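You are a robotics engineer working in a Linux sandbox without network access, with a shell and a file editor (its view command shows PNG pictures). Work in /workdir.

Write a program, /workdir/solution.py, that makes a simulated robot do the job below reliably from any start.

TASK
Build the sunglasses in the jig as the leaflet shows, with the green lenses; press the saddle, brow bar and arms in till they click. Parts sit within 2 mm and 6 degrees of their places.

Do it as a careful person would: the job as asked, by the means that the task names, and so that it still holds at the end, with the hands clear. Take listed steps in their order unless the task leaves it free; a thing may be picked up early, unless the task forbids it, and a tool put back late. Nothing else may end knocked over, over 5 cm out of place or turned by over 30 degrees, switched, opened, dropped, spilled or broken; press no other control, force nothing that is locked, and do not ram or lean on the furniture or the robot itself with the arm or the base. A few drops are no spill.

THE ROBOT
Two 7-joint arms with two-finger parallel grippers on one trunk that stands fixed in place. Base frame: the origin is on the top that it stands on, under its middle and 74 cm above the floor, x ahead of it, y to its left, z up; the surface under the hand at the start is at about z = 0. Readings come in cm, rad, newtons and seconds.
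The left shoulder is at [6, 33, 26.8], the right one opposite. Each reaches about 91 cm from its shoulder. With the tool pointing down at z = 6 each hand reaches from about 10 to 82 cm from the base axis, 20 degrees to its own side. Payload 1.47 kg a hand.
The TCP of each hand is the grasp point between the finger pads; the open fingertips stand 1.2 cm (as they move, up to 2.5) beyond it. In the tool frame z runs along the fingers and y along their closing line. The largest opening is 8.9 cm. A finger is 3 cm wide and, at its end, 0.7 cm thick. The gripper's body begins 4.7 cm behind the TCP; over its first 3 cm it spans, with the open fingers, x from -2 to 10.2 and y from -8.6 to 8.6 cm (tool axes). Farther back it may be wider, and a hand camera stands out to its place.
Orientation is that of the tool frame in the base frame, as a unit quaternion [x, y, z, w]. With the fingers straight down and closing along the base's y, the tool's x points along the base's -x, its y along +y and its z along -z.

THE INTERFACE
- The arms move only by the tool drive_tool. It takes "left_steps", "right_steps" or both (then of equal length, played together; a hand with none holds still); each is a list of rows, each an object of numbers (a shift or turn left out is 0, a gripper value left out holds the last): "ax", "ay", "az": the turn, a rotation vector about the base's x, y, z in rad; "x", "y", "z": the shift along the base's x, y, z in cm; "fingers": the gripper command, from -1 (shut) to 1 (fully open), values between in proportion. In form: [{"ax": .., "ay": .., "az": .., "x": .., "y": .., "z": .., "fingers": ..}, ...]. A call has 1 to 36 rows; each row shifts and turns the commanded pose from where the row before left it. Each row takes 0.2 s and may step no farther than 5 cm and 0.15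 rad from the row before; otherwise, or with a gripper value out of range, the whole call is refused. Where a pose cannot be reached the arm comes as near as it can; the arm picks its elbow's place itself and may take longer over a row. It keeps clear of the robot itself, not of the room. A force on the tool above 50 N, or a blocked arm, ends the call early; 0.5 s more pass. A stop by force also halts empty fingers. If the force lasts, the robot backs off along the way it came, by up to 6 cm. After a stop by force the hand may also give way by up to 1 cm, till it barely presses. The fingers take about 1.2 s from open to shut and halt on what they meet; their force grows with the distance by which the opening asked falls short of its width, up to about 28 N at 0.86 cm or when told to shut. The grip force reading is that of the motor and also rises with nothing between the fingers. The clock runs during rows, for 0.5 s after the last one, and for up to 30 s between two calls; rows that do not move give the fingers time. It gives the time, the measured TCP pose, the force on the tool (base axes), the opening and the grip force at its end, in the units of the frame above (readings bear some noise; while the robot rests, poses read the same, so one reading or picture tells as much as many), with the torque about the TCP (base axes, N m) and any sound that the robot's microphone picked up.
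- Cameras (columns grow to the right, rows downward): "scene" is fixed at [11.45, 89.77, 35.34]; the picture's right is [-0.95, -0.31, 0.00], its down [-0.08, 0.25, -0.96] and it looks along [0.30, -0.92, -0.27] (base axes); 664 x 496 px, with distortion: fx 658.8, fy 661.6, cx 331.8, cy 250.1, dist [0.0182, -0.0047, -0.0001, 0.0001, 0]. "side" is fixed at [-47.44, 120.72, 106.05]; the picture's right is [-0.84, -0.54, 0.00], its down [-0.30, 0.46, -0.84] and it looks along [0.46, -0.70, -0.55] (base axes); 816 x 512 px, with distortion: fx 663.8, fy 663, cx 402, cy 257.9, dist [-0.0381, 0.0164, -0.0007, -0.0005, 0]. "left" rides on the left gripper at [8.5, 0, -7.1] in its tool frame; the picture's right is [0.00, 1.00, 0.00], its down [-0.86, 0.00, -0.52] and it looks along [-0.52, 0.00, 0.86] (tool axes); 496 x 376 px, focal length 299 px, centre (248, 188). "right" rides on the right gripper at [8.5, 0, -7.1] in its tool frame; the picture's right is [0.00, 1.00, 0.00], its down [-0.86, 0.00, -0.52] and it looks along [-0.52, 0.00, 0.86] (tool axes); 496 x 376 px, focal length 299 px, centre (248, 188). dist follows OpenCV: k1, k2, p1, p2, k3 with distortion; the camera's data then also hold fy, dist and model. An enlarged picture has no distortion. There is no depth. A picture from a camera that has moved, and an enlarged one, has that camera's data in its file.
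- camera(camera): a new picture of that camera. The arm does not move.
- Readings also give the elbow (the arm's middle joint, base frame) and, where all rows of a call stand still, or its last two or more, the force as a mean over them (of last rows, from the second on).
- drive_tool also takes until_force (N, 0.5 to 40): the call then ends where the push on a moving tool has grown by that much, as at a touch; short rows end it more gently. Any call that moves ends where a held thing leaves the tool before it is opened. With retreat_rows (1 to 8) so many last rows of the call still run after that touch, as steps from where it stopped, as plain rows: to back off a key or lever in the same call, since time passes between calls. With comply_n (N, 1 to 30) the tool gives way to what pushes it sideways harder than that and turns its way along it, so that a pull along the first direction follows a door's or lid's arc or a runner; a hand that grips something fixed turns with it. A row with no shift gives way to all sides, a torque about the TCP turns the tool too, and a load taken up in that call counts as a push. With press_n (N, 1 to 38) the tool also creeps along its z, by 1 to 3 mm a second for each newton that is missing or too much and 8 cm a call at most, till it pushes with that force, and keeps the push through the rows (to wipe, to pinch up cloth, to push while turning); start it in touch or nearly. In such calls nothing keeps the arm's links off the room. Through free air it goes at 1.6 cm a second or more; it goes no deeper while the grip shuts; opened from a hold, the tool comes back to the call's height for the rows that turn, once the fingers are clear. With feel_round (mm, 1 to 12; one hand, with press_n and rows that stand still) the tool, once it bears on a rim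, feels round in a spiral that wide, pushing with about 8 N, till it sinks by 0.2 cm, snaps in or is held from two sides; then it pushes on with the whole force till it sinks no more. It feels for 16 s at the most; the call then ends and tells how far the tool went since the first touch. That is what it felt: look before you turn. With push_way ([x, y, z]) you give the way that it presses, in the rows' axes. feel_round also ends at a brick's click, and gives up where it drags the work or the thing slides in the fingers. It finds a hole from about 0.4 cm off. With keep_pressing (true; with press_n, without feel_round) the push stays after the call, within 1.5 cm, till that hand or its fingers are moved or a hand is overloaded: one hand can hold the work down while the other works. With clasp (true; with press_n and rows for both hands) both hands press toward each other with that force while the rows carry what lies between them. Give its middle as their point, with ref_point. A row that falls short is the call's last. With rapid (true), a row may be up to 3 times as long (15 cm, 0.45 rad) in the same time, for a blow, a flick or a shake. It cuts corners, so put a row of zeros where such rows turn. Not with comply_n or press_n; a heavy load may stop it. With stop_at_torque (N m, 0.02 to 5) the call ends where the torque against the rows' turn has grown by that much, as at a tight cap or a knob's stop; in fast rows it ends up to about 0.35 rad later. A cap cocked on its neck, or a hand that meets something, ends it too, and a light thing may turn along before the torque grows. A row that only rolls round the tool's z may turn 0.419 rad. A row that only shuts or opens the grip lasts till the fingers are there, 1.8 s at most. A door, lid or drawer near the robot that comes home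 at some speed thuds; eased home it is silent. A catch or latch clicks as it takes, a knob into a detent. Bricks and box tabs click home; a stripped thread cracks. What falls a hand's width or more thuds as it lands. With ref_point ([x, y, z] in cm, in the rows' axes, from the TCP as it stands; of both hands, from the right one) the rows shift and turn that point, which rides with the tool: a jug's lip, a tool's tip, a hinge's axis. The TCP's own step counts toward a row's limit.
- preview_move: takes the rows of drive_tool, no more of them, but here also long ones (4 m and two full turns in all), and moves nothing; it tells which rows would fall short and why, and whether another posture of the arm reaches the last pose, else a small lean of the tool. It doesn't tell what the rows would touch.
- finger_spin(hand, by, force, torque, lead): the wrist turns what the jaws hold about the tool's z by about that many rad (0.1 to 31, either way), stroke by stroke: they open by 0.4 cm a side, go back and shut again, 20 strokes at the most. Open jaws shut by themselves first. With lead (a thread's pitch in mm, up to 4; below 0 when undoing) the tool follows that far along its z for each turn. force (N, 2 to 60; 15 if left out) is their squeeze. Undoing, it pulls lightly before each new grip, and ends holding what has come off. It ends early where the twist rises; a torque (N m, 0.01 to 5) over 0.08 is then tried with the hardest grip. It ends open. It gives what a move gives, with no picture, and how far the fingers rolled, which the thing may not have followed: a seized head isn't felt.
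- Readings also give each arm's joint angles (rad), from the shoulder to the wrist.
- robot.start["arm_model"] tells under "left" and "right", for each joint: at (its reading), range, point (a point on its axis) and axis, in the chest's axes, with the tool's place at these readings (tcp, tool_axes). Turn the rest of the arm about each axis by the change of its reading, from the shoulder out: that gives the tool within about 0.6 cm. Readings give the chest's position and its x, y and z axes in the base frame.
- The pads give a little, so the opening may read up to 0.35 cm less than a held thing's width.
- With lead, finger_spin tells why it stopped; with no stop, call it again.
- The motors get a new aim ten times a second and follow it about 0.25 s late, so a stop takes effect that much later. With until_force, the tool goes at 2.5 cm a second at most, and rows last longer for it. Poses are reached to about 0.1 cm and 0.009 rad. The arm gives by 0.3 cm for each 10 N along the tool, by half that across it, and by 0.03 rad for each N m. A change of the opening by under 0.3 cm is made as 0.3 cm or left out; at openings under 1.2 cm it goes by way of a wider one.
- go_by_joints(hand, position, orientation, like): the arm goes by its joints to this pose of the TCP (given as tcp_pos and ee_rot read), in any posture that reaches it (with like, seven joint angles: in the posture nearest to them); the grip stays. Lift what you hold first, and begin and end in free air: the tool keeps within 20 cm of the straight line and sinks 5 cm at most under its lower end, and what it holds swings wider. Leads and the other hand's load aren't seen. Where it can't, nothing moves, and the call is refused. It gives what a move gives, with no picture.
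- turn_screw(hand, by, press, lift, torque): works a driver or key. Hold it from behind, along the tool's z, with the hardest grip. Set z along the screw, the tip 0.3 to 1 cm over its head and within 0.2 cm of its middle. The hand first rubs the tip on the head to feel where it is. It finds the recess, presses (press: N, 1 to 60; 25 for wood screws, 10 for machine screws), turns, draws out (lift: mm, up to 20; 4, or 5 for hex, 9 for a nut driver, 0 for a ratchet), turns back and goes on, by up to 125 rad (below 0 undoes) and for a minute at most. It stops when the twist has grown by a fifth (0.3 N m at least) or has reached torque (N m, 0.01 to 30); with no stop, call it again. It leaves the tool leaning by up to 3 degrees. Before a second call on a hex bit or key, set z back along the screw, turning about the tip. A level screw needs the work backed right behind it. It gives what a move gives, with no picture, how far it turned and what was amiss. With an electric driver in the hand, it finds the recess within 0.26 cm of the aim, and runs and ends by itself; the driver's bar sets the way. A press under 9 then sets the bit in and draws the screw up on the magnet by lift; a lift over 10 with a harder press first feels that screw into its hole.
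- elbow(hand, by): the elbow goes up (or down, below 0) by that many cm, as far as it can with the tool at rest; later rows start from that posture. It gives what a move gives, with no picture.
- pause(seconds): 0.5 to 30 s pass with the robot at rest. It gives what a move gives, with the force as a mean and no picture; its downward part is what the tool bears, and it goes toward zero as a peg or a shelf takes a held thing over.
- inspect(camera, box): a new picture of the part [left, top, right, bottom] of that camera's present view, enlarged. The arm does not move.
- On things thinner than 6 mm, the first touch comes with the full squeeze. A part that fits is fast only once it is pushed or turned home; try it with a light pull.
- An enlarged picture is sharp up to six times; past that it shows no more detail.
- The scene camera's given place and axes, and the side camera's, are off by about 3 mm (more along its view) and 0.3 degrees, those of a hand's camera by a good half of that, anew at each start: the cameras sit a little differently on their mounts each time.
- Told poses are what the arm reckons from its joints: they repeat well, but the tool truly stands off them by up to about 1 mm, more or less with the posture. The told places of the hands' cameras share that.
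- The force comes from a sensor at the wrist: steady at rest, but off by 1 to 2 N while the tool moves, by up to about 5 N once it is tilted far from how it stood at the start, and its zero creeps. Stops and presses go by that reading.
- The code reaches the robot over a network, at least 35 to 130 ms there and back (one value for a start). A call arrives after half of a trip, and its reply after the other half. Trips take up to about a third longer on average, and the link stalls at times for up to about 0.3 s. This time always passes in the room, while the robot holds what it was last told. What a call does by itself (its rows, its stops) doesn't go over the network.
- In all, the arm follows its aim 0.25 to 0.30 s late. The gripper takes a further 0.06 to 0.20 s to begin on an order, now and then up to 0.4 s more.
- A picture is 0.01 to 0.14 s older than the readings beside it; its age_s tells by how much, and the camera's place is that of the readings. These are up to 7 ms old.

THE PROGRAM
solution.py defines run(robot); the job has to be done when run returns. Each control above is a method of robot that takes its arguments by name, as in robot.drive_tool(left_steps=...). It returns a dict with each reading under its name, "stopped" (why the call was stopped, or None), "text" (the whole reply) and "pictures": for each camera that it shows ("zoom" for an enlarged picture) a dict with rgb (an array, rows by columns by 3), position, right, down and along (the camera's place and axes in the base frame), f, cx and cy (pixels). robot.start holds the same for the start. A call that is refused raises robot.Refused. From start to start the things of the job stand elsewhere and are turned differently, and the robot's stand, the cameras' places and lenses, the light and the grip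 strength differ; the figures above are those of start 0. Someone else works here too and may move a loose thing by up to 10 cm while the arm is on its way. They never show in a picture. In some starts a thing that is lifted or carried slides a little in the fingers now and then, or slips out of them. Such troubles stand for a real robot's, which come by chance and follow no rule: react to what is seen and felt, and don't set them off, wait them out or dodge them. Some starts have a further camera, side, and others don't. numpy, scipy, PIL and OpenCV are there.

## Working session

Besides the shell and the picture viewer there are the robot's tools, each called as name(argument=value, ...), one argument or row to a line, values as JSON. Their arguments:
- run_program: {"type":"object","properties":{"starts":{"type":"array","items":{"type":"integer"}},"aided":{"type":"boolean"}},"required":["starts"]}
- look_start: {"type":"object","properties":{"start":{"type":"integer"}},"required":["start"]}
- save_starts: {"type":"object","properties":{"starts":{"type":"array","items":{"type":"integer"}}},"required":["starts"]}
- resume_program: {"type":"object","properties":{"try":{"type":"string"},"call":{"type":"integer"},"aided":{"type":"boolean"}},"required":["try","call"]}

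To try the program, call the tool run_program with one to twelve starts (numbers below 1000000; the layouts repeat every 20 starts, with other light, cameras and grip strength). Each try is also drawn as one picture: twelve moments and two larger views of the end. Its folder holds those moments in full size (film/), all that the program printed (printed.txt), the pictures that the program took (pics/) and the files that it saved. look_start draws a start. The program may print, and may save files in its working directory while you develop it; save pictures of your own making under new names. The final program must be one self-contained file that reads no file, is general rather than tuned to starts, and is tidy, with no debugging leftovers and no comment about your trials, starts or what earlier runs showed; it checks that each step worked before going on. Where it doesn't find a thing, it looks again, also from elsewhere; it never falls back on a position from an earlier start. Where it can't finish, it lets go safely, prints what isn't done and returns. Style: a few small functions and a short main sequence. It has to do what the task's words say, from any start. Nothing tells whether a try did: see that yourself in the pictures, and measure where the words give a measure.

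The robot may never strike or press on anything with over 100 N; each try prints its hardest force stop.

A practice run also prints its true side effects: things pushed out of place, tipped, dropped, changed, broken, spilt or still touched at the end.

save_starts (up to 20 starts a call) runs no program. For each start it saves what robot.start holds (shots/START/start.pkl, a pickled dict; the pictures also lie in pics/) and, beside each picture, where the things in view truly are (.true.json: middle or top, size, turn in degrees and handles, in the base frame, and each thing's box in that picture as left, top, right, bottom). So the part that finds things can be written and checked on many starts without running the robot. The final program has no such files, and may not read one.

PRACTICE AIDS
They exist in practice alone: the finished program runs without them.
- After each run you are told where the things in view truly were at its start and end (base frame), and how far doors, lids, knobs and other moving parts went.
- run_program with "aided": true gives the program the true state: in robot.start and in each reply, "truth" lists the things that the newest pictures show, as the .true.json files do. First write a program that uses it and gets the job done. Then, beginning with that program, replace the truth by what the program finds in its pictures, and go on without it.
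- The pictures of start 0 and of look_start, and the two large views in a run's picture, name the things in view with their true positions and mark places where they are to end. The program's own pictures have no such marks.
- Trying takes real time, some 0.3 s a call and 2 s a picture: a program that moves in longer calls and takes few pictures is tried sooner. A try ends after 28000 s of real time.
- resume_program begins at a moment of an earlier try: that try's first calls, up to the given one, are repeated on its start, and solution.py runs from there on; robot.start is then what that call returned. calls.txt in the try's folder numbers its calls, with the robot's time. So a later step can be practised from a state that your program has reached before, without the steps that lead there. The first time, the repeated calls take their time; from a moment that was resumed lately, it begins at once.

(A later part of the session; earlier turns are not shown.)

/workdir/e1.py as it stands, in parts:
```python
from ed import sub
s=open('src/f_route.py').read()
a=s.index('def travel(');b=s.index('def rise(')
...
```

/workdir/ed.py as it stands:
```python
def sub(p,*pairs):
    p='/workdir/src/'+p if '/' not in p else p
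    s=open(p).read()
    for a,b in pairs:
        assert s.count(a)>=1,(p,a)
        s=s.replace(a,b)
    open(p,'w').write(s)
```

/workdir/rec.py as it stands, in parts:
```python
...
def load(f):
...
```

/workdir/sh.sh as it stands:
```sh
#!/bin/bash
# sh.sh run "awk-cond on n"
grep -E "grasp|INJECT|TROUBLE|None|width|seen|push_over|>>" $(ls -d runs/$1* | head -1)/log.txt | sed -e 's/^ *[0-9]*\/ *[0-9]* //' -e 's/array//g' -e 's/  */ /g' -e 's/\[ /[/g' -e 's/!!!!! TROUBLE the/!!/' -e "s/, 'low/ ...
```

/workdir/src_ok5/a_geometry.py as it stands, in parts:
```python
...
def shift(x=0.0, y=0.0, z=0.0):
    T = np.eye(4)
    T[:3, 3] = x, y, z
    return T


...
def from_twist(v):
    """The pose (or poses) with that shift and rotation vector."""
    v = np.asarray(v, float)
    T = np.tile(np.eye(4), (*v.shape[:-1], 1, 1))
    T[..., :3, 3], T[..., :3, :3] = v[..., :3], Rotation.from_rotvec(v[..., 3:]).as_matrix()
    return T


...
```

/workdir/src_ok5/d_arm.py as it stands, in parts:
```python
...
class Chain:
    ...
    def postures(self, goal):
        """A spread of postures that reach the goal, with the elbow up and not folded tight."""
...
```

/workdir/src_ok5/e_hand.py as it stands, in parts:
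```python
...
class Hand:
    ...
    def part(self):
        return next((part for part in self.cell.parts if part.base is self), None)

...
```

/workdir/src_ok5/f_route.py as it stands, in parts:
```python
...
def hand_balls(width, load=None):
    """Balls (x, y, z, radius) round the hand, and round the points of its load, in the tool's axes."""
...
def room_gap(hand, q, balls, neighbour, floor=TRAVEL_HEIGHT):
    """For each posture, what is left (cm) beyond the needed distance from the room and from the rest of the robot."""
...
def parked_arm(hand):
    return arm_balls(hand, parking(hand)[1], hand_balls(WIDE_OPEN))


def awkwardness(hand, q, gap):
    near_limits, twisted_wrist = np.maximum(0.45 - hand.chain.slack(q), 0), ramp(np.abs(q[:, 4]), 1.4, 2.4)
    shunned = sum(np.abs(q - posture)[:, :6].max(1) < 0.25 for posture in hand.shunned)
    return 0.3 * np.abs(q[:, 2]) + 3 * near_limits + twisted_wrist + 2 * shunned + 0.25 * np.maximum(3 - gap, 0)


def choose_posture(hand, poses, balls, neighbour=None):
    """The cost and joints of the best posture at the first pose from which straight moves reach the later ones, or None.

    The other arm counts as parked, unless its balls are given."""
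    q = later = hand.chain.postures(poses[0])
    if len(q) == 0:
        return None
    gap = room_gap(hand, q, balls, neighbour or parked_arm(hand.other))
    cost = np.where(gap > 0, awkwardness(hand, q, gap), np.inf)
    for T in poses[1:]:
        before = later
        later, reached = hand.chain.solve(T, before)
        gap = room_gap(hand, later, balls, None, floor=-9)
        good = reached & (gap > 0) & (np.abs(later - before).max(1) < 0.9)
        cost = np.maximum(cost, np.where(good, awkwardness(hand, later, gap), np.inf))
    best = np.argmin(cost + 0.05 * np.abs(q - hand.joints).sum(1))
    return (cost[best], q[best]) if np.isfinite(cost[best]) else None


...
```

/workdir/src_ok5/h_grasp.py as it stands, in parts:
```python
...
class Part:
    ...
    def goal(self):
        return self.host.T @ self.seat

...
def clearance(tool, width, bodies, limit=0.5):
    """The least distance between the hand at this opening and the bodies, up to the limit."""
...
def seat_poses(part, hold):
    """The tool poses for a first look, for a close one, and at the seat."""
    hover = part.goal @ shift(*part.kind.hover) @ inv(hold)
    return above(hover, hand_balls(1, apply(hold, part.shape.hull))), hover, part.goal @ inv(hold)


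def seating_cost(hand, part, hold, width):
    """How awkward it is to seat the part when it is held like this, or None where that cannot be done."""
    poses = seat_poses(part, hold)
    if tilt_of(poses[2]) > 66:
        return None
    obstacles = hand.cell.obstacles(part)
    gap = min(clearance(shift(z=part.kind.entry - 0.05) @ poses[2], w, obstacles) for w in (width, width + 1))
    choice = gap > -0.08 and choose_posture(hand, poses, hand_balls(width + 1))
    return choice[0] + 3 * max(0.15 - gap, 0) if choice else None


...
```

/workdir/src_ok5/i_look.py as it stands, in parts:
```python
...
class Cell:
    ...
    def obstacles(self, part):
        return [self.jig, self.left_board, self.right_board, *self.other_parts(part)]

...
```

```bash
cd /workdir && cat rec.py; cat hook.py | head -150; ls runs/064_start303 | grep -v jpg | head -40
```

```text
"""load a recorded recognise() call"""
from off import *
import off
_base=None
def load(f):
    d=pickle.load(open(f,'rb')); r=Fake(0); c=Cell(r); r.cell=c; r.hold={}
    things=[c.table,c.jig,c.left_board,c.right_board,*c.hands,*c.parts]
    for b,T in zip(things[:4],d['T']): b.T=T
    c.leaflet=Body(LEAFLET,d['T'][4]); c.right_wall,c.far_wall=d['walls']
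    c.spares=[Part('spare lens',LENS_KIND,None,None) for _ in range(2)]
    for h,m,a,(T,q,w) in zip(c.hands,d['mounts'],d['aims'],d['hands']):
        h.mount.T=m; h.aim=a; r.put(h.side,T,q); r.now[h.side+'_width']=w
    c.now=r.now
    for h,k in zip(c.hands,d.get('casts',(0,0))): h.cast=k
    for p,(b,rel,cl,dn) in zip(c.parts+c.spares,d['parts']): p.base,p.relative,p.clicked,p.done=None if b is None else things[b],rel,cl,dn
    V=[]
    for v in d.get('views',[]):
        t=v['told']; pic=dict(rgb=cv2.imdecode(v['png'],1),f=v['f'],cx=v['centre'][0]+.5,cy=v['centre'][1]+.5,position=t[:3,3],right=t[:3,0],down=t[:3,1],along=t[:3,2])
        V.append(View(pic,Body(None,v['mount'],[.2]*3+[.003]*3),v.get('cast',0),[Body(hand_shape(w,False),T) for w,T in v['hands']]))
    return c,c.parts[d['part']] if 'part' in d else None,V,d
def draw(view,bodies,blockers=(),k=1,mask=None):
    im=view.rgb[...,::-1].copy()
    if mask is not None: im[mask>0]=im[mask>0]*.4+np.array([255,0,255])*.6
    im=cv2.resize(im,None,fx=k,fy=k,interpolation=cv2.INTER_CUBIC)
    for b in bodies:
        s=Sighting(view,b,(*bodies,*blockers),0.02)
        if not len(s.points): continue
        for uv,n,c in zip(s.uv,s.normal,s.contour):
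            t=n[::-1]*[1,-1]; p=(uv+.5)*k-.5
            cv2.line(im,tuple(np.round((p-1.5*t)*16).astype(int)),tuple(np.round((p+1.5*t)*16).astype(int)),(0,255,0) if c else (255,255,0),1,cv2.LINE_AA,4)
    return im[::-1,::-1].copy()
def sheet(ims,cols,names=None,out='/workdir/v/a.png'):
    H=max(i.shape[0] for i in ims); W=max(i.shape[1] for i in ims)
    m=np.zeros(((len(ims)+cols-1)//cols*H,cols*W,3),np.uint8)
    for k,i in enumerate(ims):
        if names: cv2.putText(i,str(names[k]),(4,14),0,0.5,(0,0,255),2)
        m[k//cols*H:k//cols*H+i.shape[0],k%cols*W:k%cols*W+i.shape[1]]=i
    cv2.imwrite(out,m)


# ================================================================ DEV HOOK
import pickle, time, os, traceback
np.set_printoptions(precision=2, suppress=True, linewidth=200)
_state = dict(n=0, cell=None, t0=time.time(), depth=0, calls=0)
def tw(T):
    v = to_twist(T); return np.r_[v[:3], np.degrees(v[3:])]
def log(*a):
    c = _state['cell']
    with open('log.txt', 'a') as f: print('%5.0f/%4.0f #%d' % (c.now['time'], time.time() - _state['t0'], _state['calls']), ' ' * _state['depth'], *a, file=f)
def draw(view, bodies, blockers=(), k=1.5):
    im = cv2.resize(view.rgb[..., ::-1], None, fx=k, fy=k, interpolation=cv2.INTER_CUBIC)
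    for b in bodies:
        s = Sighting(view, b, (*bodies, *blockers), 0.02)
        if not len(s.points): continue
        for uv, n, c in zip(s.uv, s.normal, s.contour):
            t = n[::-1] * [1, -1]; p = (uv + .5) * k - .5
            cv2.line(im, tuple(np.round((p - 1.5 * t) * 16).astype(int)), tuple(np.round((p + 1.5 * t) * 16).astype(int)), (0, 255, 0) if c else (255, 255, 0), 1, cv2.LINE_AA, 4)
    return im[::-1, ::-1].copy()
class _Robot:
    def __init__(s, r): s.r = r; s.start = r.start; s.Refused = r.Refused
    def __getattr__(s, name):
        def f(**a):
            try: out = getattr(s.r, name)(**a)
            except s.r.Refused as e:
                log('REFUSED', name, str(e)[:60], *([np.array(_state['cell'].now[a['hand'] + '_tcp_pos']), np.array(_state['cell'].now[a['hand'] + '_joint angles']), '->', np.array(a['position']), np.array(a['like'])] if 'like' in a else [])); raise
            _state['calls'] += 1
            if out.get('truth'): _state['truth'] = out['truth']
            if name not in ('camera', 'inspect'):
                extra = [l for l in out['text'].split('\n') if l and not re.match(r'(left|right|chest|time|hardest|stops so)', l)]
                if extra or 'press_n' in a:
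                    sd = a.get('hand') or ('left' if 'left_steps' in a else 'right')
                    log('>>', name, {k: v for k, v in a.items() if k in ('press_n', 'until_force', 'feel_round')}, ' | '.join(extra).replace('the commanded pose', 'cp').replace('the force on the tool changed by as much as was asked', 'FORCE')[:170], np.array(out[sd + '_tcp_pos']), np.array(out[sd + '_ft_force']))
            return out
        return f
def _trace(name, after=None):
    f = globals()[name]
    def g(*a, **k):
        part = next((x for x in a if isinstance(x, Part)), None)
        log(name, part.name if part else ''); _state['depth'] += 1
        try: r = f(*a, **k)
        finally: _state['depth'] -= 1
        if after: after(r, *a, **k)
        return r
    globals()[name] = g
def _gname(part, g): return 'grasp %d w%.2f' % (next((i for i, x in enumerate(part.kind.grasps) if x is g), -1), g.width)
_trace('survey', lambda r, c: log(' jig', tw(c.jig.T)[[0, 1, 5]], 'L', tw(c.left_board.T)[[0, 1, 5]], 'R', tw(c.right_board.T)[[0, 1, 5]], 'leaf', tw(c.leaflet.T)[[0, 1, 5]], c.right_wall, c.far_wall))
_trace('calibrate', lambda r, c: log(' mounts', *[tw(h.mount.T) for h in c.hands]))
_trace('stock_take', lambda r, c: log(' green', [round(l.relative[1, 3], 1) for l in c.lenses]))
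_trace('plan_pick', lambda r, c, p: log(' ', r[0].side, _gname(p, r[1]), 'open %.2f tilt %.0f' % (r[2], tilt_of(p.T @ r[1].T)), r[3] if r[3].any() else ''))
_trace('plan_hand_over', lambda r, g, p: log(' ', r and (_gname(p, r[0]), r[1][:3, 3], r[1][:3, 2], r[3][:3, 2])))
_trace('close_on', lambda r, h, p, g: log('  width', h.width))
for _n in 'locate hand_over put_down carry insert press let_go'.split(): _trace(_n)
_best_fit, _recognise, _measure, _go_and_face, _settle, _coverage, _fit_part = best_fit, recognise, measure, go_and_face, Hand.settle, coverage, fit_part
def best_fit(*a):
    r = _best_fit(*a); _state['scores'].append(round(float(r[0]), 2)); return r
def _save(tag, views, bodies, blockers):
    _state['n'] += 1; name = 'd%03d_%s' % (_state['n'], tag)
    cv2.imwrite(name + '.jpg', np.hstack([draw(v, bodies, blockers) for v in views]), [1, 85]); return name
def _keep(cell, part, views, name, **more):
    vs = [dict(png=cv2.imencode('.png', v.rgb)[1], f=v.f, centre=v.centre, told=v.told, cast=v.cast, mount=v.mount.T, hands=[(round(h.width, 1), h.T) for h in cell.hands] if not hasattr(v, 'hs') else v.hs) for v in views]
    _dump(cell, name + '.pkl', views=vs, part=cell.parts.index(part), truth=_state.get('truth'), **more)
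_View_init = View.__init__
def _vi(s, *a):
    _View_init(s, *a); s.hs = [(round(h.width, 1), h.T) for h in _state['cell'].hands]
View.__init__ = _vi
def recognise(cell, part, views, place, guesses, either):
    _state['scores'] = []; _state['views'] = views
    _keep(cell, part, views, 'r%03d' % (_state['n'] + 1), place=place, guesses=guesses, either=either)
    T = _recognise(cell, part, views, place, guesses, either)
    if not _state.get('measuring') or T is None:
        name = _save(part.name.split()[-1], views, [Body(part.shape, T)] if T is not None else [Body(part.shape, g) for g in guesses[:1]], cell.obstacles(part))
        log('seen', name, _state['scores'], 'NONE' if T is None else (apply(T, part.shape.middle), 'low %.2f' % apply(T, part.shape.points)[:, 2].min(), tw(inv(part.T) @ T) if guesses else ''))
    return T
_fit = fit
def fit(views, bodies, *a, **k):
    r = _fit(views, bodies, *a, **k)
    if _state.get('measuring') and len(bodies) > 1:
        def sup(s):
            gap, weight, _, _ = s.pull(0.03)
            return '%.2f/%d' % ((weight / (1 + (gap / max(0.025 * s.scale, 1)) ** 2))[s.contour].sum() / (s.contour.sum() + 1e-9), s.contour.sum())
        _state['host'] = ' | '.join(' '.join(sup(s) for s in r if s.body is b) for b in bodies[1:])
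    return r
def measure(cell, part, first=False, views=None):
    before, jig = part.T, cell.jig.T; _state['measuring'] = True
    try: _measure(cell, part, first, views)
    except Trouble: log('meas failed', _state['scores'], _state.get('host')); raise
    finally: _state['measuring'] = False
    name = _save(part.name.split()[-1], _state['views'], [part, *{cell.jig, part.host}], [p for p in cell.parts if p.done])
    log('meas', name, _state['scores'], 'moved', tw(inv(before) @ part.T), 'vs seat', tw(inv(part.goal) @ part.T), 'jig', tw(inv(jig) @ cell.jig.T)[[0, 1, 2, 5]], _state.get('host'))
def go_and_face(hand, points, headings, *a, **k):
    r = _go_and_face(hand, points, headings, *a, **k)
    if k.get('sink'): log('observer', hand.side, np.round(headings), r, 'tilt %.0f' % tilt_of(hand.T))
    return r
def _settle2(s, goal, point):
    n = _state['calls']; _settle(s, goal, point); log('settle', _state['calls'] - n, (apply(s.T @ inv(goal), point) - point)[0])
Hand.settle = _settle2
_push = Hand.push
def _push2(s, force, depth, idle):
    T0, trail, drive = s.T, [], s.drive
    def d(*a, **k):
        r = drive(*a, **k); trail.append(np.r_[s.force - idle, s.T[:3, 3] - T0[:3, 3]]); return r
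    s.drive = d
    try: _push(s, force, depth, idle)
    finally: del s.drive
    t = np.array(trail); log('push', len(t), 'fz max %.1f last %.1f lat max %.1f' % (t[:, 2].max(), t[-1, 2], np.hypot(t[:, 0], t[:, 1]).max()), 'moved', s.T[:3, 3] - T0[:3, 3])
    if TRAIL and force > 10: print(t)
Hand.push = _push2
def coverage(view, body, blockers, *a):
    r = _coverage(view, body, blockers, *a)
    if isinstance(body, Part): log('coverage %.2f' % r, _save('ready', [view], [body], blockers))
    return r
def _dump(cell, name, **more):
    idx = {id(x): i for i, x in enumerate(_things(cell))}
    pickle.dump(dict(**more, hands=[(h.T, h.joints, h.width) for h in cell.hands], T=[b.T for b in _things(cell)[:4]] + [cell.leaflet.T], walls=(cell.right_wall, cell.far_wall), mounts=[h.mount.T for h in cell.hands], casts=[h.cast for h in cell.hands],
                     aims=[h.aim for h in cell.hands], parts=[(idx.get(id(p.base)), p.relative, p.clicked, p.done) for p in cell.parts + cell.spares]), open(name, 'wb'))
def _things(c): return [c.table, c.jig, c.left_board, c.right_board, *c.hands, *c.parts]
def _load(cell, name):
    d = pickle.load(open(name, 'rb'))
    for b, T in zip(_things(cell)[:4], d['T']): b.T = T
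    cell.leaflet = Body(LEAFLET, d['T'][4]); cell.right_wall, cell.far_wall = d['walls']
    cell.spares = [Part('spare lens', LENS_KIND, None, None) for _ in range(2)]
    for h, m, a in zip(cell.hands, d['mounts'], d['aims']): h.mount.T = m; h.aim = a
    for h, k in zip(cell.hands, d.get('casts', (0, 0))): h.cast = k
    for p, (b, rel, cl, dn) in zip(cell.parts + cell.spares, d['parts']): p.base, p.relative, p.clicked, p.done = None if b is None else _things(cell)[b], rel, cl, dn
def fit_part(cell, part):
    _state['part'] = part; _dump(cell, 'state%d.pkl' % _state['calls']); log('=====', part.name, 'state', _state['calls'])
    try: return _fit_part(cell, part)
    except Trouble as e:
        log('!!!!! TROUBLE', e); raise
_Cell, _run = Cell, run
class Cell(_Cell):
    def __init__(s, robot):
        robot = _Robot(robot)
        if 'arm_model' not in robot.start: robot.start = dict(robot.start, arm_model=pickle.load(open('/workdir/shots/0/start.pkl', 'rb'))['arm_model'])
        _Cell.__init__(s, robot); _state['cell'] = s
def run(robot):
    try:
        if robot.start['time'] == 0 or not RESUME: return _run(robot)
        cell = Cell(robot); _load(cell, '/workdir/runs/%s/state%d.pkl' % RESUME[:2]); _state['calls'] = RESUME[1]
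        if INSTEAD:
            for h in cell.hands: h.aim = h.T
            return INSTEAD(cell)
        for part in [p for p in cell.parts if not p.done][:RESUME[2]]:
            persist(cell, fit_part, part, tries=TRIES)
            part.rest_on(part.host, part.T if part is cell.front else part.goal); part.done = True
        park_both(cell)
    except Exception:
        traceback.print_exc(file=__import__('sys').stdout)
b001.pkl
b003.pkl
calls.txt
film
film.png
log.txt
pics
printed.txt
r002.pkl
r004.pkl
r005.pkl
r007.pkl
r008.pkl
r009.pkl
r010.pkl
r011.pkl
r013.pkl
r014.pkl
r015.pkl
r016.pkl
r017.pkl
r019.pkl
r020.pkl
r022.pkl
r023.pkl
r024.pkl
r025.pkl
r026.pkl
r027.pkl
r028.pkl
r030.pkl
r031.pkl
r032.pkl
r033.pkl
r034.pkl
r035.pkl
r036.pkl
r038.pkl
r039.pkl
r040.pkl
```

```bash
cd /workdir && cat src/d_arm.py src/e_hand.py
```

```text
# ---------------------------------------------------------------- the arm's joints

class Chain:
    """The arm's kinematics, for many postures at once."""

    def __init__(self, model, chest):
        self.at, self.range = np.array(model["at"]), np.array(model["range"])
        self.points, self.axes = np.array(model["point"]) + chest, unit(np.array(model["axis"]))
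        self.tool = shift(*(model["tcp"] + chest))
        self.tool[:3, :3] = Rotation.from_matrix(np.array(model["tool_axes"]).T).as_matrix()
        self.skew = np.cross(np.eye(3), self.axes[:, None])
        self.range[5, 0] = 0.0  # the wrist never flips over

    def forward(self, q):
        """Tool poses, and a point on each joint's axis with that axis."""
        q = np.atleast_2d(q) - self.at
        R, p = np.tile(np.eye(3), (len(q), 1, 1)), np.zeros((len(q), 3))
        points, axes = [], []
        for angle, point, axis, K in zip(q.T[..., None, None], self.points, self.axes, self.skew):
            points.append(R @ point + p)
            axes.append(R @ axis)
            R = R @ (np.eye(3) + np.sin(angle) * K + (1 - np.cos(angle)) * K @ K)
            p = points[-1] - R @ point
        T = np.tile(np.eye(4), (len(q), 1, 1))
        T[:, :3, :3], T[:, :3, 3] = R, p
        return T @ self.tool, np.stack(points, 1), np.stack(axes, 1)

    def solve(self, goal, q, rounds=25):
        """The postures nearest to q that reach the goal, and which of them are good."""
        q = np.array(np.atleast_2d(q), float)
        for _ in range(rounds):
            T, points, axes = self.forward(q)
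            error = np.c_[(goal[:3, 3] - T[:, :3, 3]) / 30,
                          Rotation.from_matrix(goal[:3, :3] @ T[:, :3, :3].transpose(0, 2, 1)).as_rotvec()]
            if np.abs(error).max() < 1e-3:
                break
            J = np.concatenate([np.cross(axes, T[:, None, :3, 3] - points) / 30, axes], 2)
            step = (J @ np.linalg.solve(J.transpose(0, 2, 1) @ J + 0.002 * np.eye(6), error[..., None]))[..., 0]
            q += step / np.maximum(1, np.abs(step).max(1, keepdims=True) / 0.6)
        q = (q - self.range.mean(1) + np.pi) % (2 * np.pi) + self.range.mean(1) - np.pi
        return q, (np.abs(error).max(1) < 3e-3) & (self.slack(q) > 0.08)

    def slack(self, q):
        return np.minimum(q - self.range[:, 0], self.range[:, 1] - q).min(1)

    def postures(self, goal):
        """A spread of postures that reach the goal, with the elbow up and not folded tight."""
        wrist = goal[:3, 3] - 25 * goal[:3, 2] - self.points[0]
        heading = np.arctan2(wrist[1], wrist[0]) * self.axes[0, 2]
        seeds = np.array([[heading - swing, lean, swing, 2.2, roll, 1.0, 0]
                          for swing in (-1.2, -0.8, -0.4, 0, 0.4, 0.8, 1.2) for lean in (-0.7, 0.3) for roll in (-1.2, 0, 1.2)])
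        T, _, axes = self.forward(seeds)
        seeds[:, 6] = np.arctan2((np.cross(T[:, :3, 0], goal[:3, 0]) * axes[:, 6]).sum(1), T[:, :3, 0] @ goal[:3, 0])
        q, good = self.solve(goal, seeds)
        return q[good & (q[:, 3] < 2.9)]

    def spheres(self, q):
        """Tool poses, and balls round the links from the upper arm to the flange: centres and radii."""
        T, points, axes = self.forward(q)
        shoulder, upper, elbow, wrist, flange = (points[:, i] for i in (1, 2, 3, 4, 6))
        bend = wrist + axes[:, 4] * ((elbow - wrist) * axes[:, 4]).sum(1, keepdims=True)
        outward = -self.axes[0, 2] * axes
        balls = [(shoulder - 7 * outward[:, 1], 6.5), (0.65 * shoulder + 0.35 * upper - 5 * outward[:, 1], 6),
                 (0.35 * shoulder + 0.65 * upper, 5.5), (0.5 * upper + 0.5 * elbow, 7), (elbow + 7.5 * outward[:, 3], 5.5),
                 (0.85 * bend + 0.15 * wrist + 5 * outward[:, 3], 5.5), (0.6 * bend + 0.4 * wrist, 5), (0.4 * bend + 0.6 * wrist, 5),
                 (0.2 * bend + 0.8 * wrist + 4 * outward[:, 5], 5), (wrist + 5.5 * outward[:, 5], 5), (wrist, 5.5),
                 (flange - 9 * T[:, :3, 2], 5.8), (flange - 3 * T[:, :3, 2], 5), (flange + 3 * T[:, :3, 2], 5.5)]
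        return T, np.stack([centre for centre, _ in balls], 1), np.array([radius for _, radius in balls])


# ---------------------------------------------------------------- the hands

WIDE_OPEN = 8.87


class Trouble(Exception):
    """A step did not work out."""


class Hand:
    """One arm with its gripper and camera."""

    def __init__(self, cell, side):
        self.cell, self.side, self.sign = cell, side, 1 if side == "left" else -1
        self.chain = Chain(cell.now["arm_model"][side], np.array(cell.now["chest position"]))
        self.mount = Body(None, np.eye(4), [0.2] * 3 + [0.003] * 3)
        self.aim, self.asked, self.cast, self.shunned = self.T, 0, 0, []

    @property
    def T(self):
        T = shift(*self.cell.now[self.side + "_tcp_pos"])
        T[:3, :3] = Rotation.from_quat(self.cell.now[self.side + "_ee_rot"]).as_matrix()
        return T

    @property
    def joints(self):
        return np.array(self.cell.now[self.side + "_joint angles"])

    @property
    def width(self):
        return self.cell.now[self.side + "_width"]

    @property
    def force(self):
        return np.array(self.cell.now[self.side + "_ft_force"])

    @property
    def empty(self):
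        return self.width < self.asked + 0.1

    @property
    def other(self):
        return self.cell.hands[self.side == "left"]

    @property
    def part(self):
        return next((part for part in self.cell.parts if part.base is self), None)

    def check_hold(self, stopped):
        part = self.part
        if part and (self.empty or "held thing left" in (stopped or "")):
            part.rest_on(None, part.T)
            raise Trouble(f"the {part.name} slipped out of the fingers")

    def drive(self, poses, width=None, **options):
        """One row to each pose; tells why the call stopped, if it did."""
        rows = []
        for T in poses:
            step = np.r_[T[:3, 3] - self.aim[:3, 3], to_twist(T @ inv(self.aim))[3:]]
            rows.append(dict(zip(("x", "y", "z", "ax", "ay", "az"), map(float, step))))
            if width is not None:
                rows[-1]["fingers"] = float(np.clip(2 * width / WIDE_OPEN - 1, -1, 1))
            self.aim = T
        stopped = self.cell.act("drive_tool", **{self.side + "_steps": rows}, **options)
        if stopped or "press_n" in options:
            self.aim = self.T
        self.check_hold(stopped)
        return stopped

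    def move(self, goal, step=2.0, **options):
        """Go straight to the goal, that many cm a row."""
        way, swing = goal[:3, 3] - self.aim[:3, 3], to_twist(goal @ inv(self.aim))[3:]
        count = int(np.clip(np.ceil(max(np.linalg.norm(way) / step, np.linalg.norm(swing) / 0.1)), 1, 36))
        shares = np.arange(1, count + 1)[:, None] / count
        poses = from_twist(shares * np.r_[0, 0, 0, swing]) @ self.aim
        poses[:, :3, 3] = self.aim[:3, 3] + shares * way
        return self.drive(poses, **options)

    def settle(self, goal, point):
        """Nudge the aim till a point that rides with the tool truly stands where the goal would put it, seen from above."""
        local = apply(inv(goal), point)
        for _ in range(4):
            if np.abs(apply(self.T, local) - point)[..., :2].max() > 0.04:
                self.drive([goal @ inv(self.T) @ self.aim])

    def push(self, force, depth, idle):
        """Bear straight down till a click, that force beyond the idle one, or that depth; then ease off."""
        clicks, start = self.cell.clicks, self.T[:3, 3]
        for _ in range(20):
            felt, moved = self.force - idle, self.T[:3, 3] - start
            step = 0.025 * (felt - [0, 0, min(felt[2] + 7, force + 3)]) - moved * [0.6, 0.6, 0]
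            if self.cell.clicks > clicks or felt[2] > force or moved[2] < -depth or self.drive([shift(*step) @ self.aim]):
                break
        self.drive([self.T])

    def tread(self, goal, force):
        """Go to the goal and a little farther, till the fingertips bear on what lies under them."""
        roll = np.degrees(np.arctan(-goal[2, 1] / goal[2, 2]))
        over = goal @ turn("x", roll if abs(roll) < 4 else 0) @ shift(z=-0.4)
        self.move(over, 0.5, until_force=4)
        for _ in range(2):
            self.drive([over @ inv(self.T) @ self.aim])
        idle = self.force
        for _ in range(6):
            lack = force - (idle - self.force) @ goal[:3, 2]
            if lack < 1 or self.drive([self.aim @ shift(z=min(0.2, 0.025 * lack + 0.03))]):
                break

    def feel_for_hole(self, idle):
        self.drive([self.aim] * 3, press_n=float(10 + idle[2]), push_way=[0, 0, -1], feel_round=2)
        self.drive([self.T])

    def grip(self, width):
        self.asked = width
        self.drive([self.aim], width)

    def jump(self, goal, q):
        quaternion = Rotation.from_matrix(goal[:3, :3]).as_quat()
        stopped = self.cell.act("go_by_joints", hand=self.side, position=goal[:3, 3].tolist(),
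                                 orientation=quaternion.tolist(), like=q.tolist())
        self.aim = self.T if stopped else goal
        self.check_hold(stopped)
        if stopped:
            raise Trouble(f"the {self.side} arm was stopped on its way: {stopped}")

    def view(self, picture):
        return View(picture, self.mount, self.cast, self.cell.grippers())

    def picture(self):
        return self.view(self.cell.ask("camera", camera=self.side)["pictures"][self.side])

    def zoom(self, points, margin):
        """An enlarged picture that takes in the points."""
        camera = apply(inv(self.T @ CAMERA @ self.mount.T), points)
        depth, size = np.maximum(camera[:, 2:], 5), np.array([248, 188])
        uv = np.clip(camera[:, :2] / depth * 299, -size, size)
        half = size * np.clip(((np.ptp(uv, axis=0) / 2 + margin * 299 / depth.min()) / size).max(), 1 / 6, 1)
        middle = size + np.clip((uv.min(0) + uv.max(0)) / 2, half - size, size - half)
        frame = [int(round(v)) for v in (*(middle - half), *(middle + half))]
        return self.view(self.cell.ask("inspect", camera=self.side, box=frame)["pictures"]["zoom"])


def viewpoint(target, distance, heading, pitch, lift=0):
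    """The tool pose whose camera sees the target along this heading and pitch, lift degrees off its axis, away from the fingers."""
    eye = apply(shift(*target) @ turn("z", heading) @ turn("y", pitch), [-distance, 0, 0])
    return shift(*eye) @ turn("z", heading) @ turn("y", pitch - lift - 58.77) @ DOWN @ shift(*-CAMERA[:3, 3])
```

```bash
cd /workdir && cat > t_sc.py <<'E'
from rec import *
import sys
c,p,V,d=load(sys.argv[1])
h=p.base; print(h.side, p.goal[:3,3], h.width)
np.set_printoptions(precision=2,suppress=True,linewidth=200)
rng=np.random.default_rng(0)
for k in range(12):
    hold=p.relative@from_twist(rng.normal(0,1,6)*[.05,.03,.05,.008,.008,.008]*(k>0))
    poses=seat_poses(p,hold)
    gap=min(clearance(shift(z=p.kind.entry-.05)@poses[2],w,c.obstacles(p)) for w in (h.width,h.width+1))
    balls=hand_balls(h.width+1)
    ch=choose_posture(h,poses,balls)
    q=h.chain.postures(poses[0])
    g=room_gap(h,q,balls,parked_arm(h.other))
    g2=room_gap(h,q,balls,None)
    print(k,'gap %.2f'%gap,ch and round(ch[0],2),len(q),'room',g.max().round(2),g2.max().round(2), poses[0][:3,3])
for qq,gg in zip(q,g): print(qq,gg.round(2))
print(h.joints)
E
python t_sc.py runs/064_start303/r019.pkl
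```

```text
right [29.92 13.86  2.24] 0.2
0 gap 0.50 0.72 41 room 0.14 12.06 [29.89 13.85 12.85]
1 gap 0.50 0.73 41 room 0.07 12.1 [29.96 13.8  12.89]
2 gap 0.50 None 41 room -0.11 12.08 [29.91 13.98 12.91]
3 gap 0.50 0.75 41 room 0.01 12.05 [29.87 13.85 12.86]
4 gap 0.50 0.73 41 room 0.08 12.1 [29.92 13.82 12.89]
5 gap 0.50 0.72 41 room 0.13 12.05 [29.86 13.89 12.86]
6 gap 0.50 None 41 room -0.16 12.09 [29.83 13.92 12.81]
7 gap 0.50 0.62 41 room 0.52 11.98 [29.92 13.73 12.84]
8 gap 0.50 0.69 41 room 0.24 12.06 [29.97 13.76 12.83]
9 gap 0.50 None 41 room -0.17 12.06 [29.87 13.95 12.83]
10 gap 0.50 0.7 41 room 0.22 12.07 [29.87 13.86 12.76]
11 gap 0.50 0.68 41 room 0.26 12.08 [30.01 13.76 12.82]
[-2.9  -0.48 -2.2   1.94 -0.46  0.96 -0.16] 0.21
[-2.85 -0.45 -2.25  1.94 -0.41  0.95 -0.19] 0.26
[ 1.89  0.45 -0.89  1.94  0.44  0.96 -0.78] 0.26
[ 1.88  0.45 -0.87  1.94  0.43  0.96 -0.77] 0.26
[ 2.1   0.65 -1.18  1.92  0.7   1.07 -0.95] 0.26
[ 1.98  0.52 -1.01  1.93  0.54  0.99 -0.84] 0.26
[ 2.01  0.54 -1.04  1.93  0.57  1.01 -0.86] 0.26
[ 1.97  0.5  -0.98  1.93  0.52  0.99 -0.83] 0.26
[ 1.62  0.35 -0.57  1.95  0.26  0.91 -0.65] 0.26
[ 1.73  0.38 -0.69  1.95  0.32  0.92 -0.7 ] 0.26
[ 1.95  0.49 -0.96  1.93  0.49  0.98 -0.81] 0.26
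[ 1.63  0.35 -0.58  1.95  0.26  0.91 -0.66] 0.26
[ 1.62  0.35 -0.57  1.95  0.25  0.91 -0.65] 0.26
[ 1.77  0.4  -0.75  1.95  0.35  0.93 -0.72] 0.26
[ 1.28  0.31 -0.2   1.96  0.09  0.89 -0.54] 0.26
[ 1.43  0.32 -0.37  1.95  0.16  0.9  -0.59] 0.26
[ 1.63  0.36 -0.59  1.95  0.26  0.91 -0.66] 0.26
[ 1.19  0.3  -0.11  1.96  0.06  0.89 -0.51] 0.26
[ 1.06  0.3   0.04  1.96  0.    0.89 -0.48] 0.26
[ 1.18  0.3  -0.09  1.96  0.05  0.89 -0.51] 0.26
[ 0.91  0.31  0.2   1.96 -0.06  0.89 -0.43] 0.26
[ 1.09  0.3   0.    1.96  0.02  0.89 -0.49] 0.26
[ 1.26  0.31 -0.19  1.96  0.09  0.89 -0.54] 0.26
[ 0.76  0.32  0.36  1.96 -0.12  0.89 -0.39] 0.26
[ 0.53  0.36  0.61  1.95 -0.24  0.91 -0.3 ] 0.26
[ 0.6   0.34  0.53  1.95 -0.2   0.9  -0.33] 0.26
[ 0.54  0.36  0.6   1.95 -0.24  0.91 -0.31] 0.26
[ 0.75  0.32  0.37  1.96 -0.13  0.9  -0.38] 0.26
[ 0.91  0.31  0.19  1.96 -0.06  0.89 -0.43] 0.26
[ 0.38  0.41  0.79  1.95 -0.34  0.93 -0.24] 0.26
[ 0.17  0.54  1.05  1.93 -0.54  1.   -0.1 ] 0.26
[ 0.18  0.53  1.03  1.93 -0.52  0.99 -0.11] 0.26
[ 0.22  0.5   0.98  1.94 -0.49  0.97 -0.14] 0.26
[ 0.45  0.38  0.7   1.95 -0.29  0.92 -0.27] 0.26
[ 0.62  0.34  0.51  1.95 -0.19  0.9  -0.34] 0.26
[ 0.15  0.56  1.08  1.93 -0.57  1.01 -0.08] 0.26
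[-1.19 -0.49  2.18  1.94  0.49  0.98 -0.81] 0.26
[-1.03 -0.67  1.94  1.91  0.72  1.09 -0.96] 0.26
[ 0.08  0.64  1.17  1.92 -0.67  1.06 -0.02] 0.26
[ 0.29  0.45  0.89  1.94 -0.42  0.95 -0.19] 0.26
[ 0.44  0.39  0.71  1.95 -0.3   0.92 -0.27] 0.26
[ 1.07  0.29  0.04  1.96 -0.02  0.88 -0.46]
```

```bash
cd /workdir && cat pl.sh && cat t_plan.py | head -60 && time bash pl.sh > /tmp/pl_before.txt 2>&1; cat /tmp/pl_before.txt | cut -c1-250
```

```text
export OMP_NUM_THREADS=1 OPENBLAS_NUM_THREADS=1
(python t_plan.py 0 1 2 3 4 5 6 7 8 9 > v/p1.txt 2>&1 & python t_plan.py 10 11 12 13 14 15 16 17 18 19 > v/p2.txt 2>&1; wait); cat v/p1.txt v/p2.txt | sed 's/ o1.4//g; s/ t0//g; s/ t40 M//g; s/ obs 180(0)//g; s/ obs 264(90)//g;s/ [0-2]s//g'
from off import *
import off
def gname(p,g): return 'g%d'%next((i for i,x in enumerate(p.kind.grasps) if x is g),-1)
off.coverage=lambda *a:1
Hand.zoom=lambda *a:None
notes=[]
def fake_measure(c,p,first=False,views=None):
    if first: notes.append('M')
off.measure=off.track=fake_measure; off.fit=lambda *a:None
def wrap(name,f2):
    f=getattr(off,name)
    def g(*a,**k):
        r=f(*a,**k); f2(r,*a,**k); return r
    setattr(off,name,g)
wrap('plan_pick',lambda r,c,p:(notes.append('%s %s o%.1f t%.0f'%(r[0].side[0],gname(p,r[1]),r[2]-r[1].width,tilt_of(p.T@r[1].T))),c.robot.hold.update({r[0].side:r[1].width})))
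wrap('plan_hand_over',lambda r,g,p:(notes.append('HO '+(gname(p,r[0]) if r else 'none')),r and g.cell.robot.hold.update({g.other.side:r[0].width})))
wrap('go_and_face',lambda r,h,pts,hd,*a,**k:k.get('sink') and notes.append('obs %d(%d) t%.0f'%(r,hd[0]%180,tilt_of(h.T))))
wrap('let_go',lambda r,h,*a:h.cell.robot.hold.clear())
off.recognise=lambda c,p,*a:p.T
def one(c,p):
    notes.clear(); t=time.time(); j=c.robot.jumps
    try:
        for k in range(3):
            try:
                if not p.held: off.look_closely(c,p,p.hull,facing(p.T),[p.T]); off.pick(c,p)
                off.carry(c,p); break
            except Trouble as e:
                notes.append('(%s %s)'%(str(e)[-22:],p.T[:2,3].round()))
                if k==2: raise
                park_both(c)
        h=p.base; h.move(seat_poses(p,p.relative)[2]); off.let_go(h,p,p.host); rise(h)
        if p.kind.presses:
            j0=c.robot.jumps; off.press(c,p,p.kind.presses[0]); notes.append('' if c.robot.jumps>j0 else '!!!nopress'); off.close_views(c,p,p.hull,facing(p.T))
    except Trouble as e: notes.append('!!!!!!'+str(e)); c.robot.hold.clear()
    p.rest_on(p.host,p.goal); p.done=True
    return '%s: %s j%d %.0fs'%(p.name.split()[-1],' '.join(notes),c.robot.jumps-j,time.time()-t)
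if __name__=='__main__':
  for n in map(int,sys.argv[1:]):
    c=world(n); park_both(c)
    print(n,' | '.join(one(c,p) for p in c.parts),flush=True)
0 front: l g13 t25 j6 | lens: r g6 t20 j8 | lens: r g0 j10 | saddle: l g1 t17 obs 96(90)  j20 | bar: l g1  j14 | arm: r g7 t30 obs 276(90)  j17 | arm: r g7 t30  j12
1 front: l g0 j8 | lens: r g6 t20 j9 | lens: r g0 j10 | saddle: l g0 t17 obs 96(90)  j18 | bar: l g0  j14 | arm: r g7 t30 obs 276(90)  j17 | arm: r g7 t30  j12
2 front: l g13 t25 j6 | lens: r g6 t20 j11 | lens: r g1 j11 | saddle: l g1 t17 obs 96(90)  j18 | bar: l g1  j15 | arm: r g7 t30  j16 | arm: r g7 t30  j12
3 front: l g0 t1 j6 | lens: r g0 j10 | lens: r g1 j11 | saddle: l g5 t42 obs 84(90)  j18 | bar: l g0  j13 | arm: r g7 t30  j16 | arm: r g7 t30 obs 276(90)  j12
4 front: l g21 t25 obs 132(90) j8 5s | lens: l g1 j12 | lens: r g1 j10 | saddle: l g0 t17 obs 288(90) t28 M  j21 | bar: l g1  j14 | arm: r g7 t30 obs 276(90)  j14 | arm: r g7 t30  j12
5 front: l g21 t25 obs 336(90) t28 M j8 | lens: r g6 t20 j9 | lens: r g1 j11 | saddle: l g1 t17 obs 96(90)  j19 | bar: l g1  j14 | arm: r g7 t30  j17 | arm: r g7 t30  j12
6 front: l g1 t1 j6 | lens: r g0 j9 | lens: r g1 obs 180(179) j11 | saddle: l g9 t9 HO none (ay that suits its seat [22.  4.]) l g1 t9 obs 84(90)  j21 4s | bar: l g0  j13 | arm: r g7 t30  j16 | arm: r g7 t30 obs 276(90)  j12
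7 front: l g21 t25 obs 132(90) j8 5s | lens: r g6 t20 j9 | lens: r g1 j10 | saddle: l g1 t18 obs 108(90)  j17 | bar: l g1  j14 | arm: r g7 t30 obs 276(90)  j14 | arm: r g7 t30  j12
8 front: l g0 t1 j8 | lens: r g6 t20 j9 | lens: r g1 j10 | saddle: l g0 t14 obs 96(90)  j17 | bar: l g0  j14 | arm: r g7 t30 obs 276(90)  j17 | arm: r g7 t30  j12
9 front: l g21 t25 obs 324(90) j7 | lens: l g1 j12 | lens: r g1 j11 | saddle: l g0 t17 obs 96(90)  j16 | bar: l g1  j15 | arm: r g7 t30  j16 | arm: r g7 t30  j12
10 front: l g1 j8 | lens: r g6 t20 j10 | lens: r g0 j10 | saddle: l g0 t17 obs 96(90)  j18 | bar: l g1  j14 | arm: r g7 t30 obs 276(90)  j17 | arm: r g7 t30  j12
11 front: l g1 j8 | lens: r g6 t20 j10 | lens: r g0 j10 | saddle: l g0 t18 obs 96(90)  j17 | bar: l g1  j14 | arm: r g7 t30 obs 276(90)  j17 | arm: r g7 t30  j12
12 front: l g38 t2 HO g0 M j12 7s | lens: l g7 t20 j17 | lens: r g0 j8 | saddle: l g1 t18 obs 96(90)  j20 | bar: l g1  j14 | arm: r g7 t30 obs 276(90)  j17 | arm: r g7 t30  j12
13 front: l g0 j8 | lens: r g6 t20 j9 | lens: r g0 j10 | saddle: l g1 t17 obs 96(90)  j20 | bar: l g1  j14 | arm: r g7 t30 obs 276(90)  j17 | arm: r g7 t30  j12
14 front: l g12 t25 j6 | lens: r g0 j9 | lens: r g0 j10 | saddle: l g0 t17 obs 96(90)  j17 | bar: l g0  j14 | arm: r g7 t30 obs 276(90)  j17 | arm: r g7 t30  j12
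15 front: l g0 j8 | lens: r g1 j10 | lens: r g0 j11 | saddle: l g16 o0.7 HO g7 M  j17 | bar: l g0  j15 | arm: r g7 t30 obs 276(90)  j17 | arm: r g7 t30  j12
16 front: r g12 t25 j11 3s | lens: l g1 j14 | lens: r g1 j10 | saddle: l g29 t9 HO g1 M obs 60(90) t15 M  j19 4s | bar: l g-1 t40 obs 180(179)  j16 | arm: r g7 t30  j15 | arm: r g7 t30  j12
17 front: l g27 t30 obs 96(90) j6 | lens: r g6 t20 j8 | lens: r g0 j10 | saddle: l g0 t17 obs 96(90)  j18 | bar: l g0  j14 | arm: r g7 t30 obs 276(90)  j17 | arm: r g7 t30  j12
18 front: r g12 t25 j11 3s | lens: l g1 j13 | lens: r g1 obs 180(179) j10 | saddle: l g0 t17 obs 108(90)  j14 | bar: l g-1 t40 HO none (ay that suits its seat [51. 28.]) l g-1 t28 obs 168(172)  j18 3s | arm: r g7 t30  j15 | arm: r g7 t30  j12
19 front: l g5 j7 | lens: r g6 t20 j10 | lens: r g0 j10 | saddle: l g1 t13 obs 96(90)  j20 | bar: l g0  j14 | arm: r g7 t30 obs 276(90)  j17 | arm: r g7 t30  j12
real	1m5.792s
user	2m7.050s
sys	0m1.474s
```

```bash
cd /workdir && ./sh.sh 064_start316 | grep -A6 "_bar" | head -20; ls runs | tail -30 | tr '\n' ' '; ./sh.sh 057_start218 | grep -A8 "_bar" | head -30
```

```text
#207 seen d031_bar [0.57] (([28.11, 28.87, 2.89]) low 1.83
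#207 left grasp 1 w0.70 open 2.10 tilt 5 
#213 width 0.73
#226 >> uf3 row 5: FORCE [19.95 0.55 8.28] [-1.2 -1.2 1. ]
#241 >> drive_tool {} heard: snap [18.61 0.47 8.86] [-1.7 1.8 9.7]
#253 seen d037_arm [0.79] (([27.64, -34.73, 3.08]) low 1.69
#253 right grasp 7 w0.44 open 1.84 tilt 30 
052_start180 053_start180 054_start180 055_start180 056_start180 057_start207 057_start209 057_start210 057_start211 057_start213 057_start214 057_start217 057_start218 057_start219 058_start207 059_start160 060_start160 061_start160 062_start218 063_start160 064_start172 064_start207 064_start209 064_start217 064_start303 064_start304 064_start306 064_start312 064_start315 064_start316 #223 seen d031_bar [0.79] (([26.35, 33.34, 2.87]) low 1.96
#223 left grasp 1 w0.70 open 2.10 tilt 0
#229 width 0.71
#242 >> uf3 row 4: FORCE [20.01 0.42 8.74] [0.1 -0.5 0. ]
#264 >> drive_tool {} heard: snap [18.73 0.44 8.86] [-0.8 2.1 13.6]
#276 seen d037_arm [0.77] (([28.24, -33.72, 3.13]) low 1.71
#276 right grasp 7 w0.44 open 1.84 tilt 30
#282 width 0.44
#296 >> uf3 row 5: FORCE [25.15 -6.39 8.49] [-0.7 -0.8 0.8]
```

```bash
cd /workdir && python - <<'E'
from ed import sub
sub('f_route.py',
('''def choose_posture(hand, poses, balls, neighbour=None):
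    """The cost and joints of the best posture at the first pose from which straight moves reach the later ones, or None.

    The other arm counts as parked, unless its balls are given."""''',
'''def choose_posture(hand, poses, balls, neighbour=None, spare=0):
    """The cost and joints of the best posture at the first pose from which straight moves reach the later ones, or None.

    The other arm counts as parked, unless its balls are given. So many cm of room have to be left to spare."""'''),
("cost = np.where(gap > 0, awkwardness(hand, q, gap), np.inf)","cost = np.where(gap > spare, awkwardness(hand, q, gap), np.inf)"),
("good = reached & (gap > 0) & (np.abs","good = reached & (gap > spare) & (np.abs"))
sub('h_grasp.py',
("choice = gap > -0.08 and choose_posture(hand, poses, hand_balls(width + 1))","choice = gap > -0.08 and choose_posture(hand, poses, hand_balls(width + 1), spare=0 if part.base is hand else 0.7)"))
E
python build.py dev; bash pl.sh > /tmp/pl_after.txt 2>&1; diff <(sed 's/ [0-9]s//g' /tmp/pl_before.txt) <(sed 's/ [0-9]s//g' /tmp/pl_after.txt) | cut -c1-260
```

```text
2018 lines
4c4
< 3 front: l g0 t1 j6 | lens: r g0 j10 | lens: r g1 j11 | saddle: l g5 t42 obs 84(90)  j18 | bar: l g0  j13 | arm: r g7 t30  j16 | arm: r g7 t30 obs 276(90)  j12
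---
> 3 front: l g0 t1 j6 | lens: r g0 j10 | lens: l g1 j10 | saddle: l g5 t42 obs 84(90)  j17 | bar: l g0  j13 | arm: r g7 t30  j16 | arm: r g7 t30 obs 276(90)  j12
7c7
< 6 front: l g1 t1 j6 | lens: r g0 j9 | lens: r g1 obs 180(179) j11 | saddle: l g9 t9 HO none (ay that suits its seat [22.  4.]) l g1 t9 obs 84(90)  j21 | bar: l g0  j13 | arm: r g7 t30  j16 | arm: r g7 t30 obs 276(90)  j12
---
> 6 front: l g1 t1 j6 | lens: r g0 j9 | lens: r g6 t20 j11 | saddle: l g9 t9 HO none (ay that suits its seat [22.  4.]) l g1 t9 obs 84(90)  j23 | bar: l g0  j13 | arm: r g7 t30  j16 | arm: r g7 t30 obs 276(90)  j12
```

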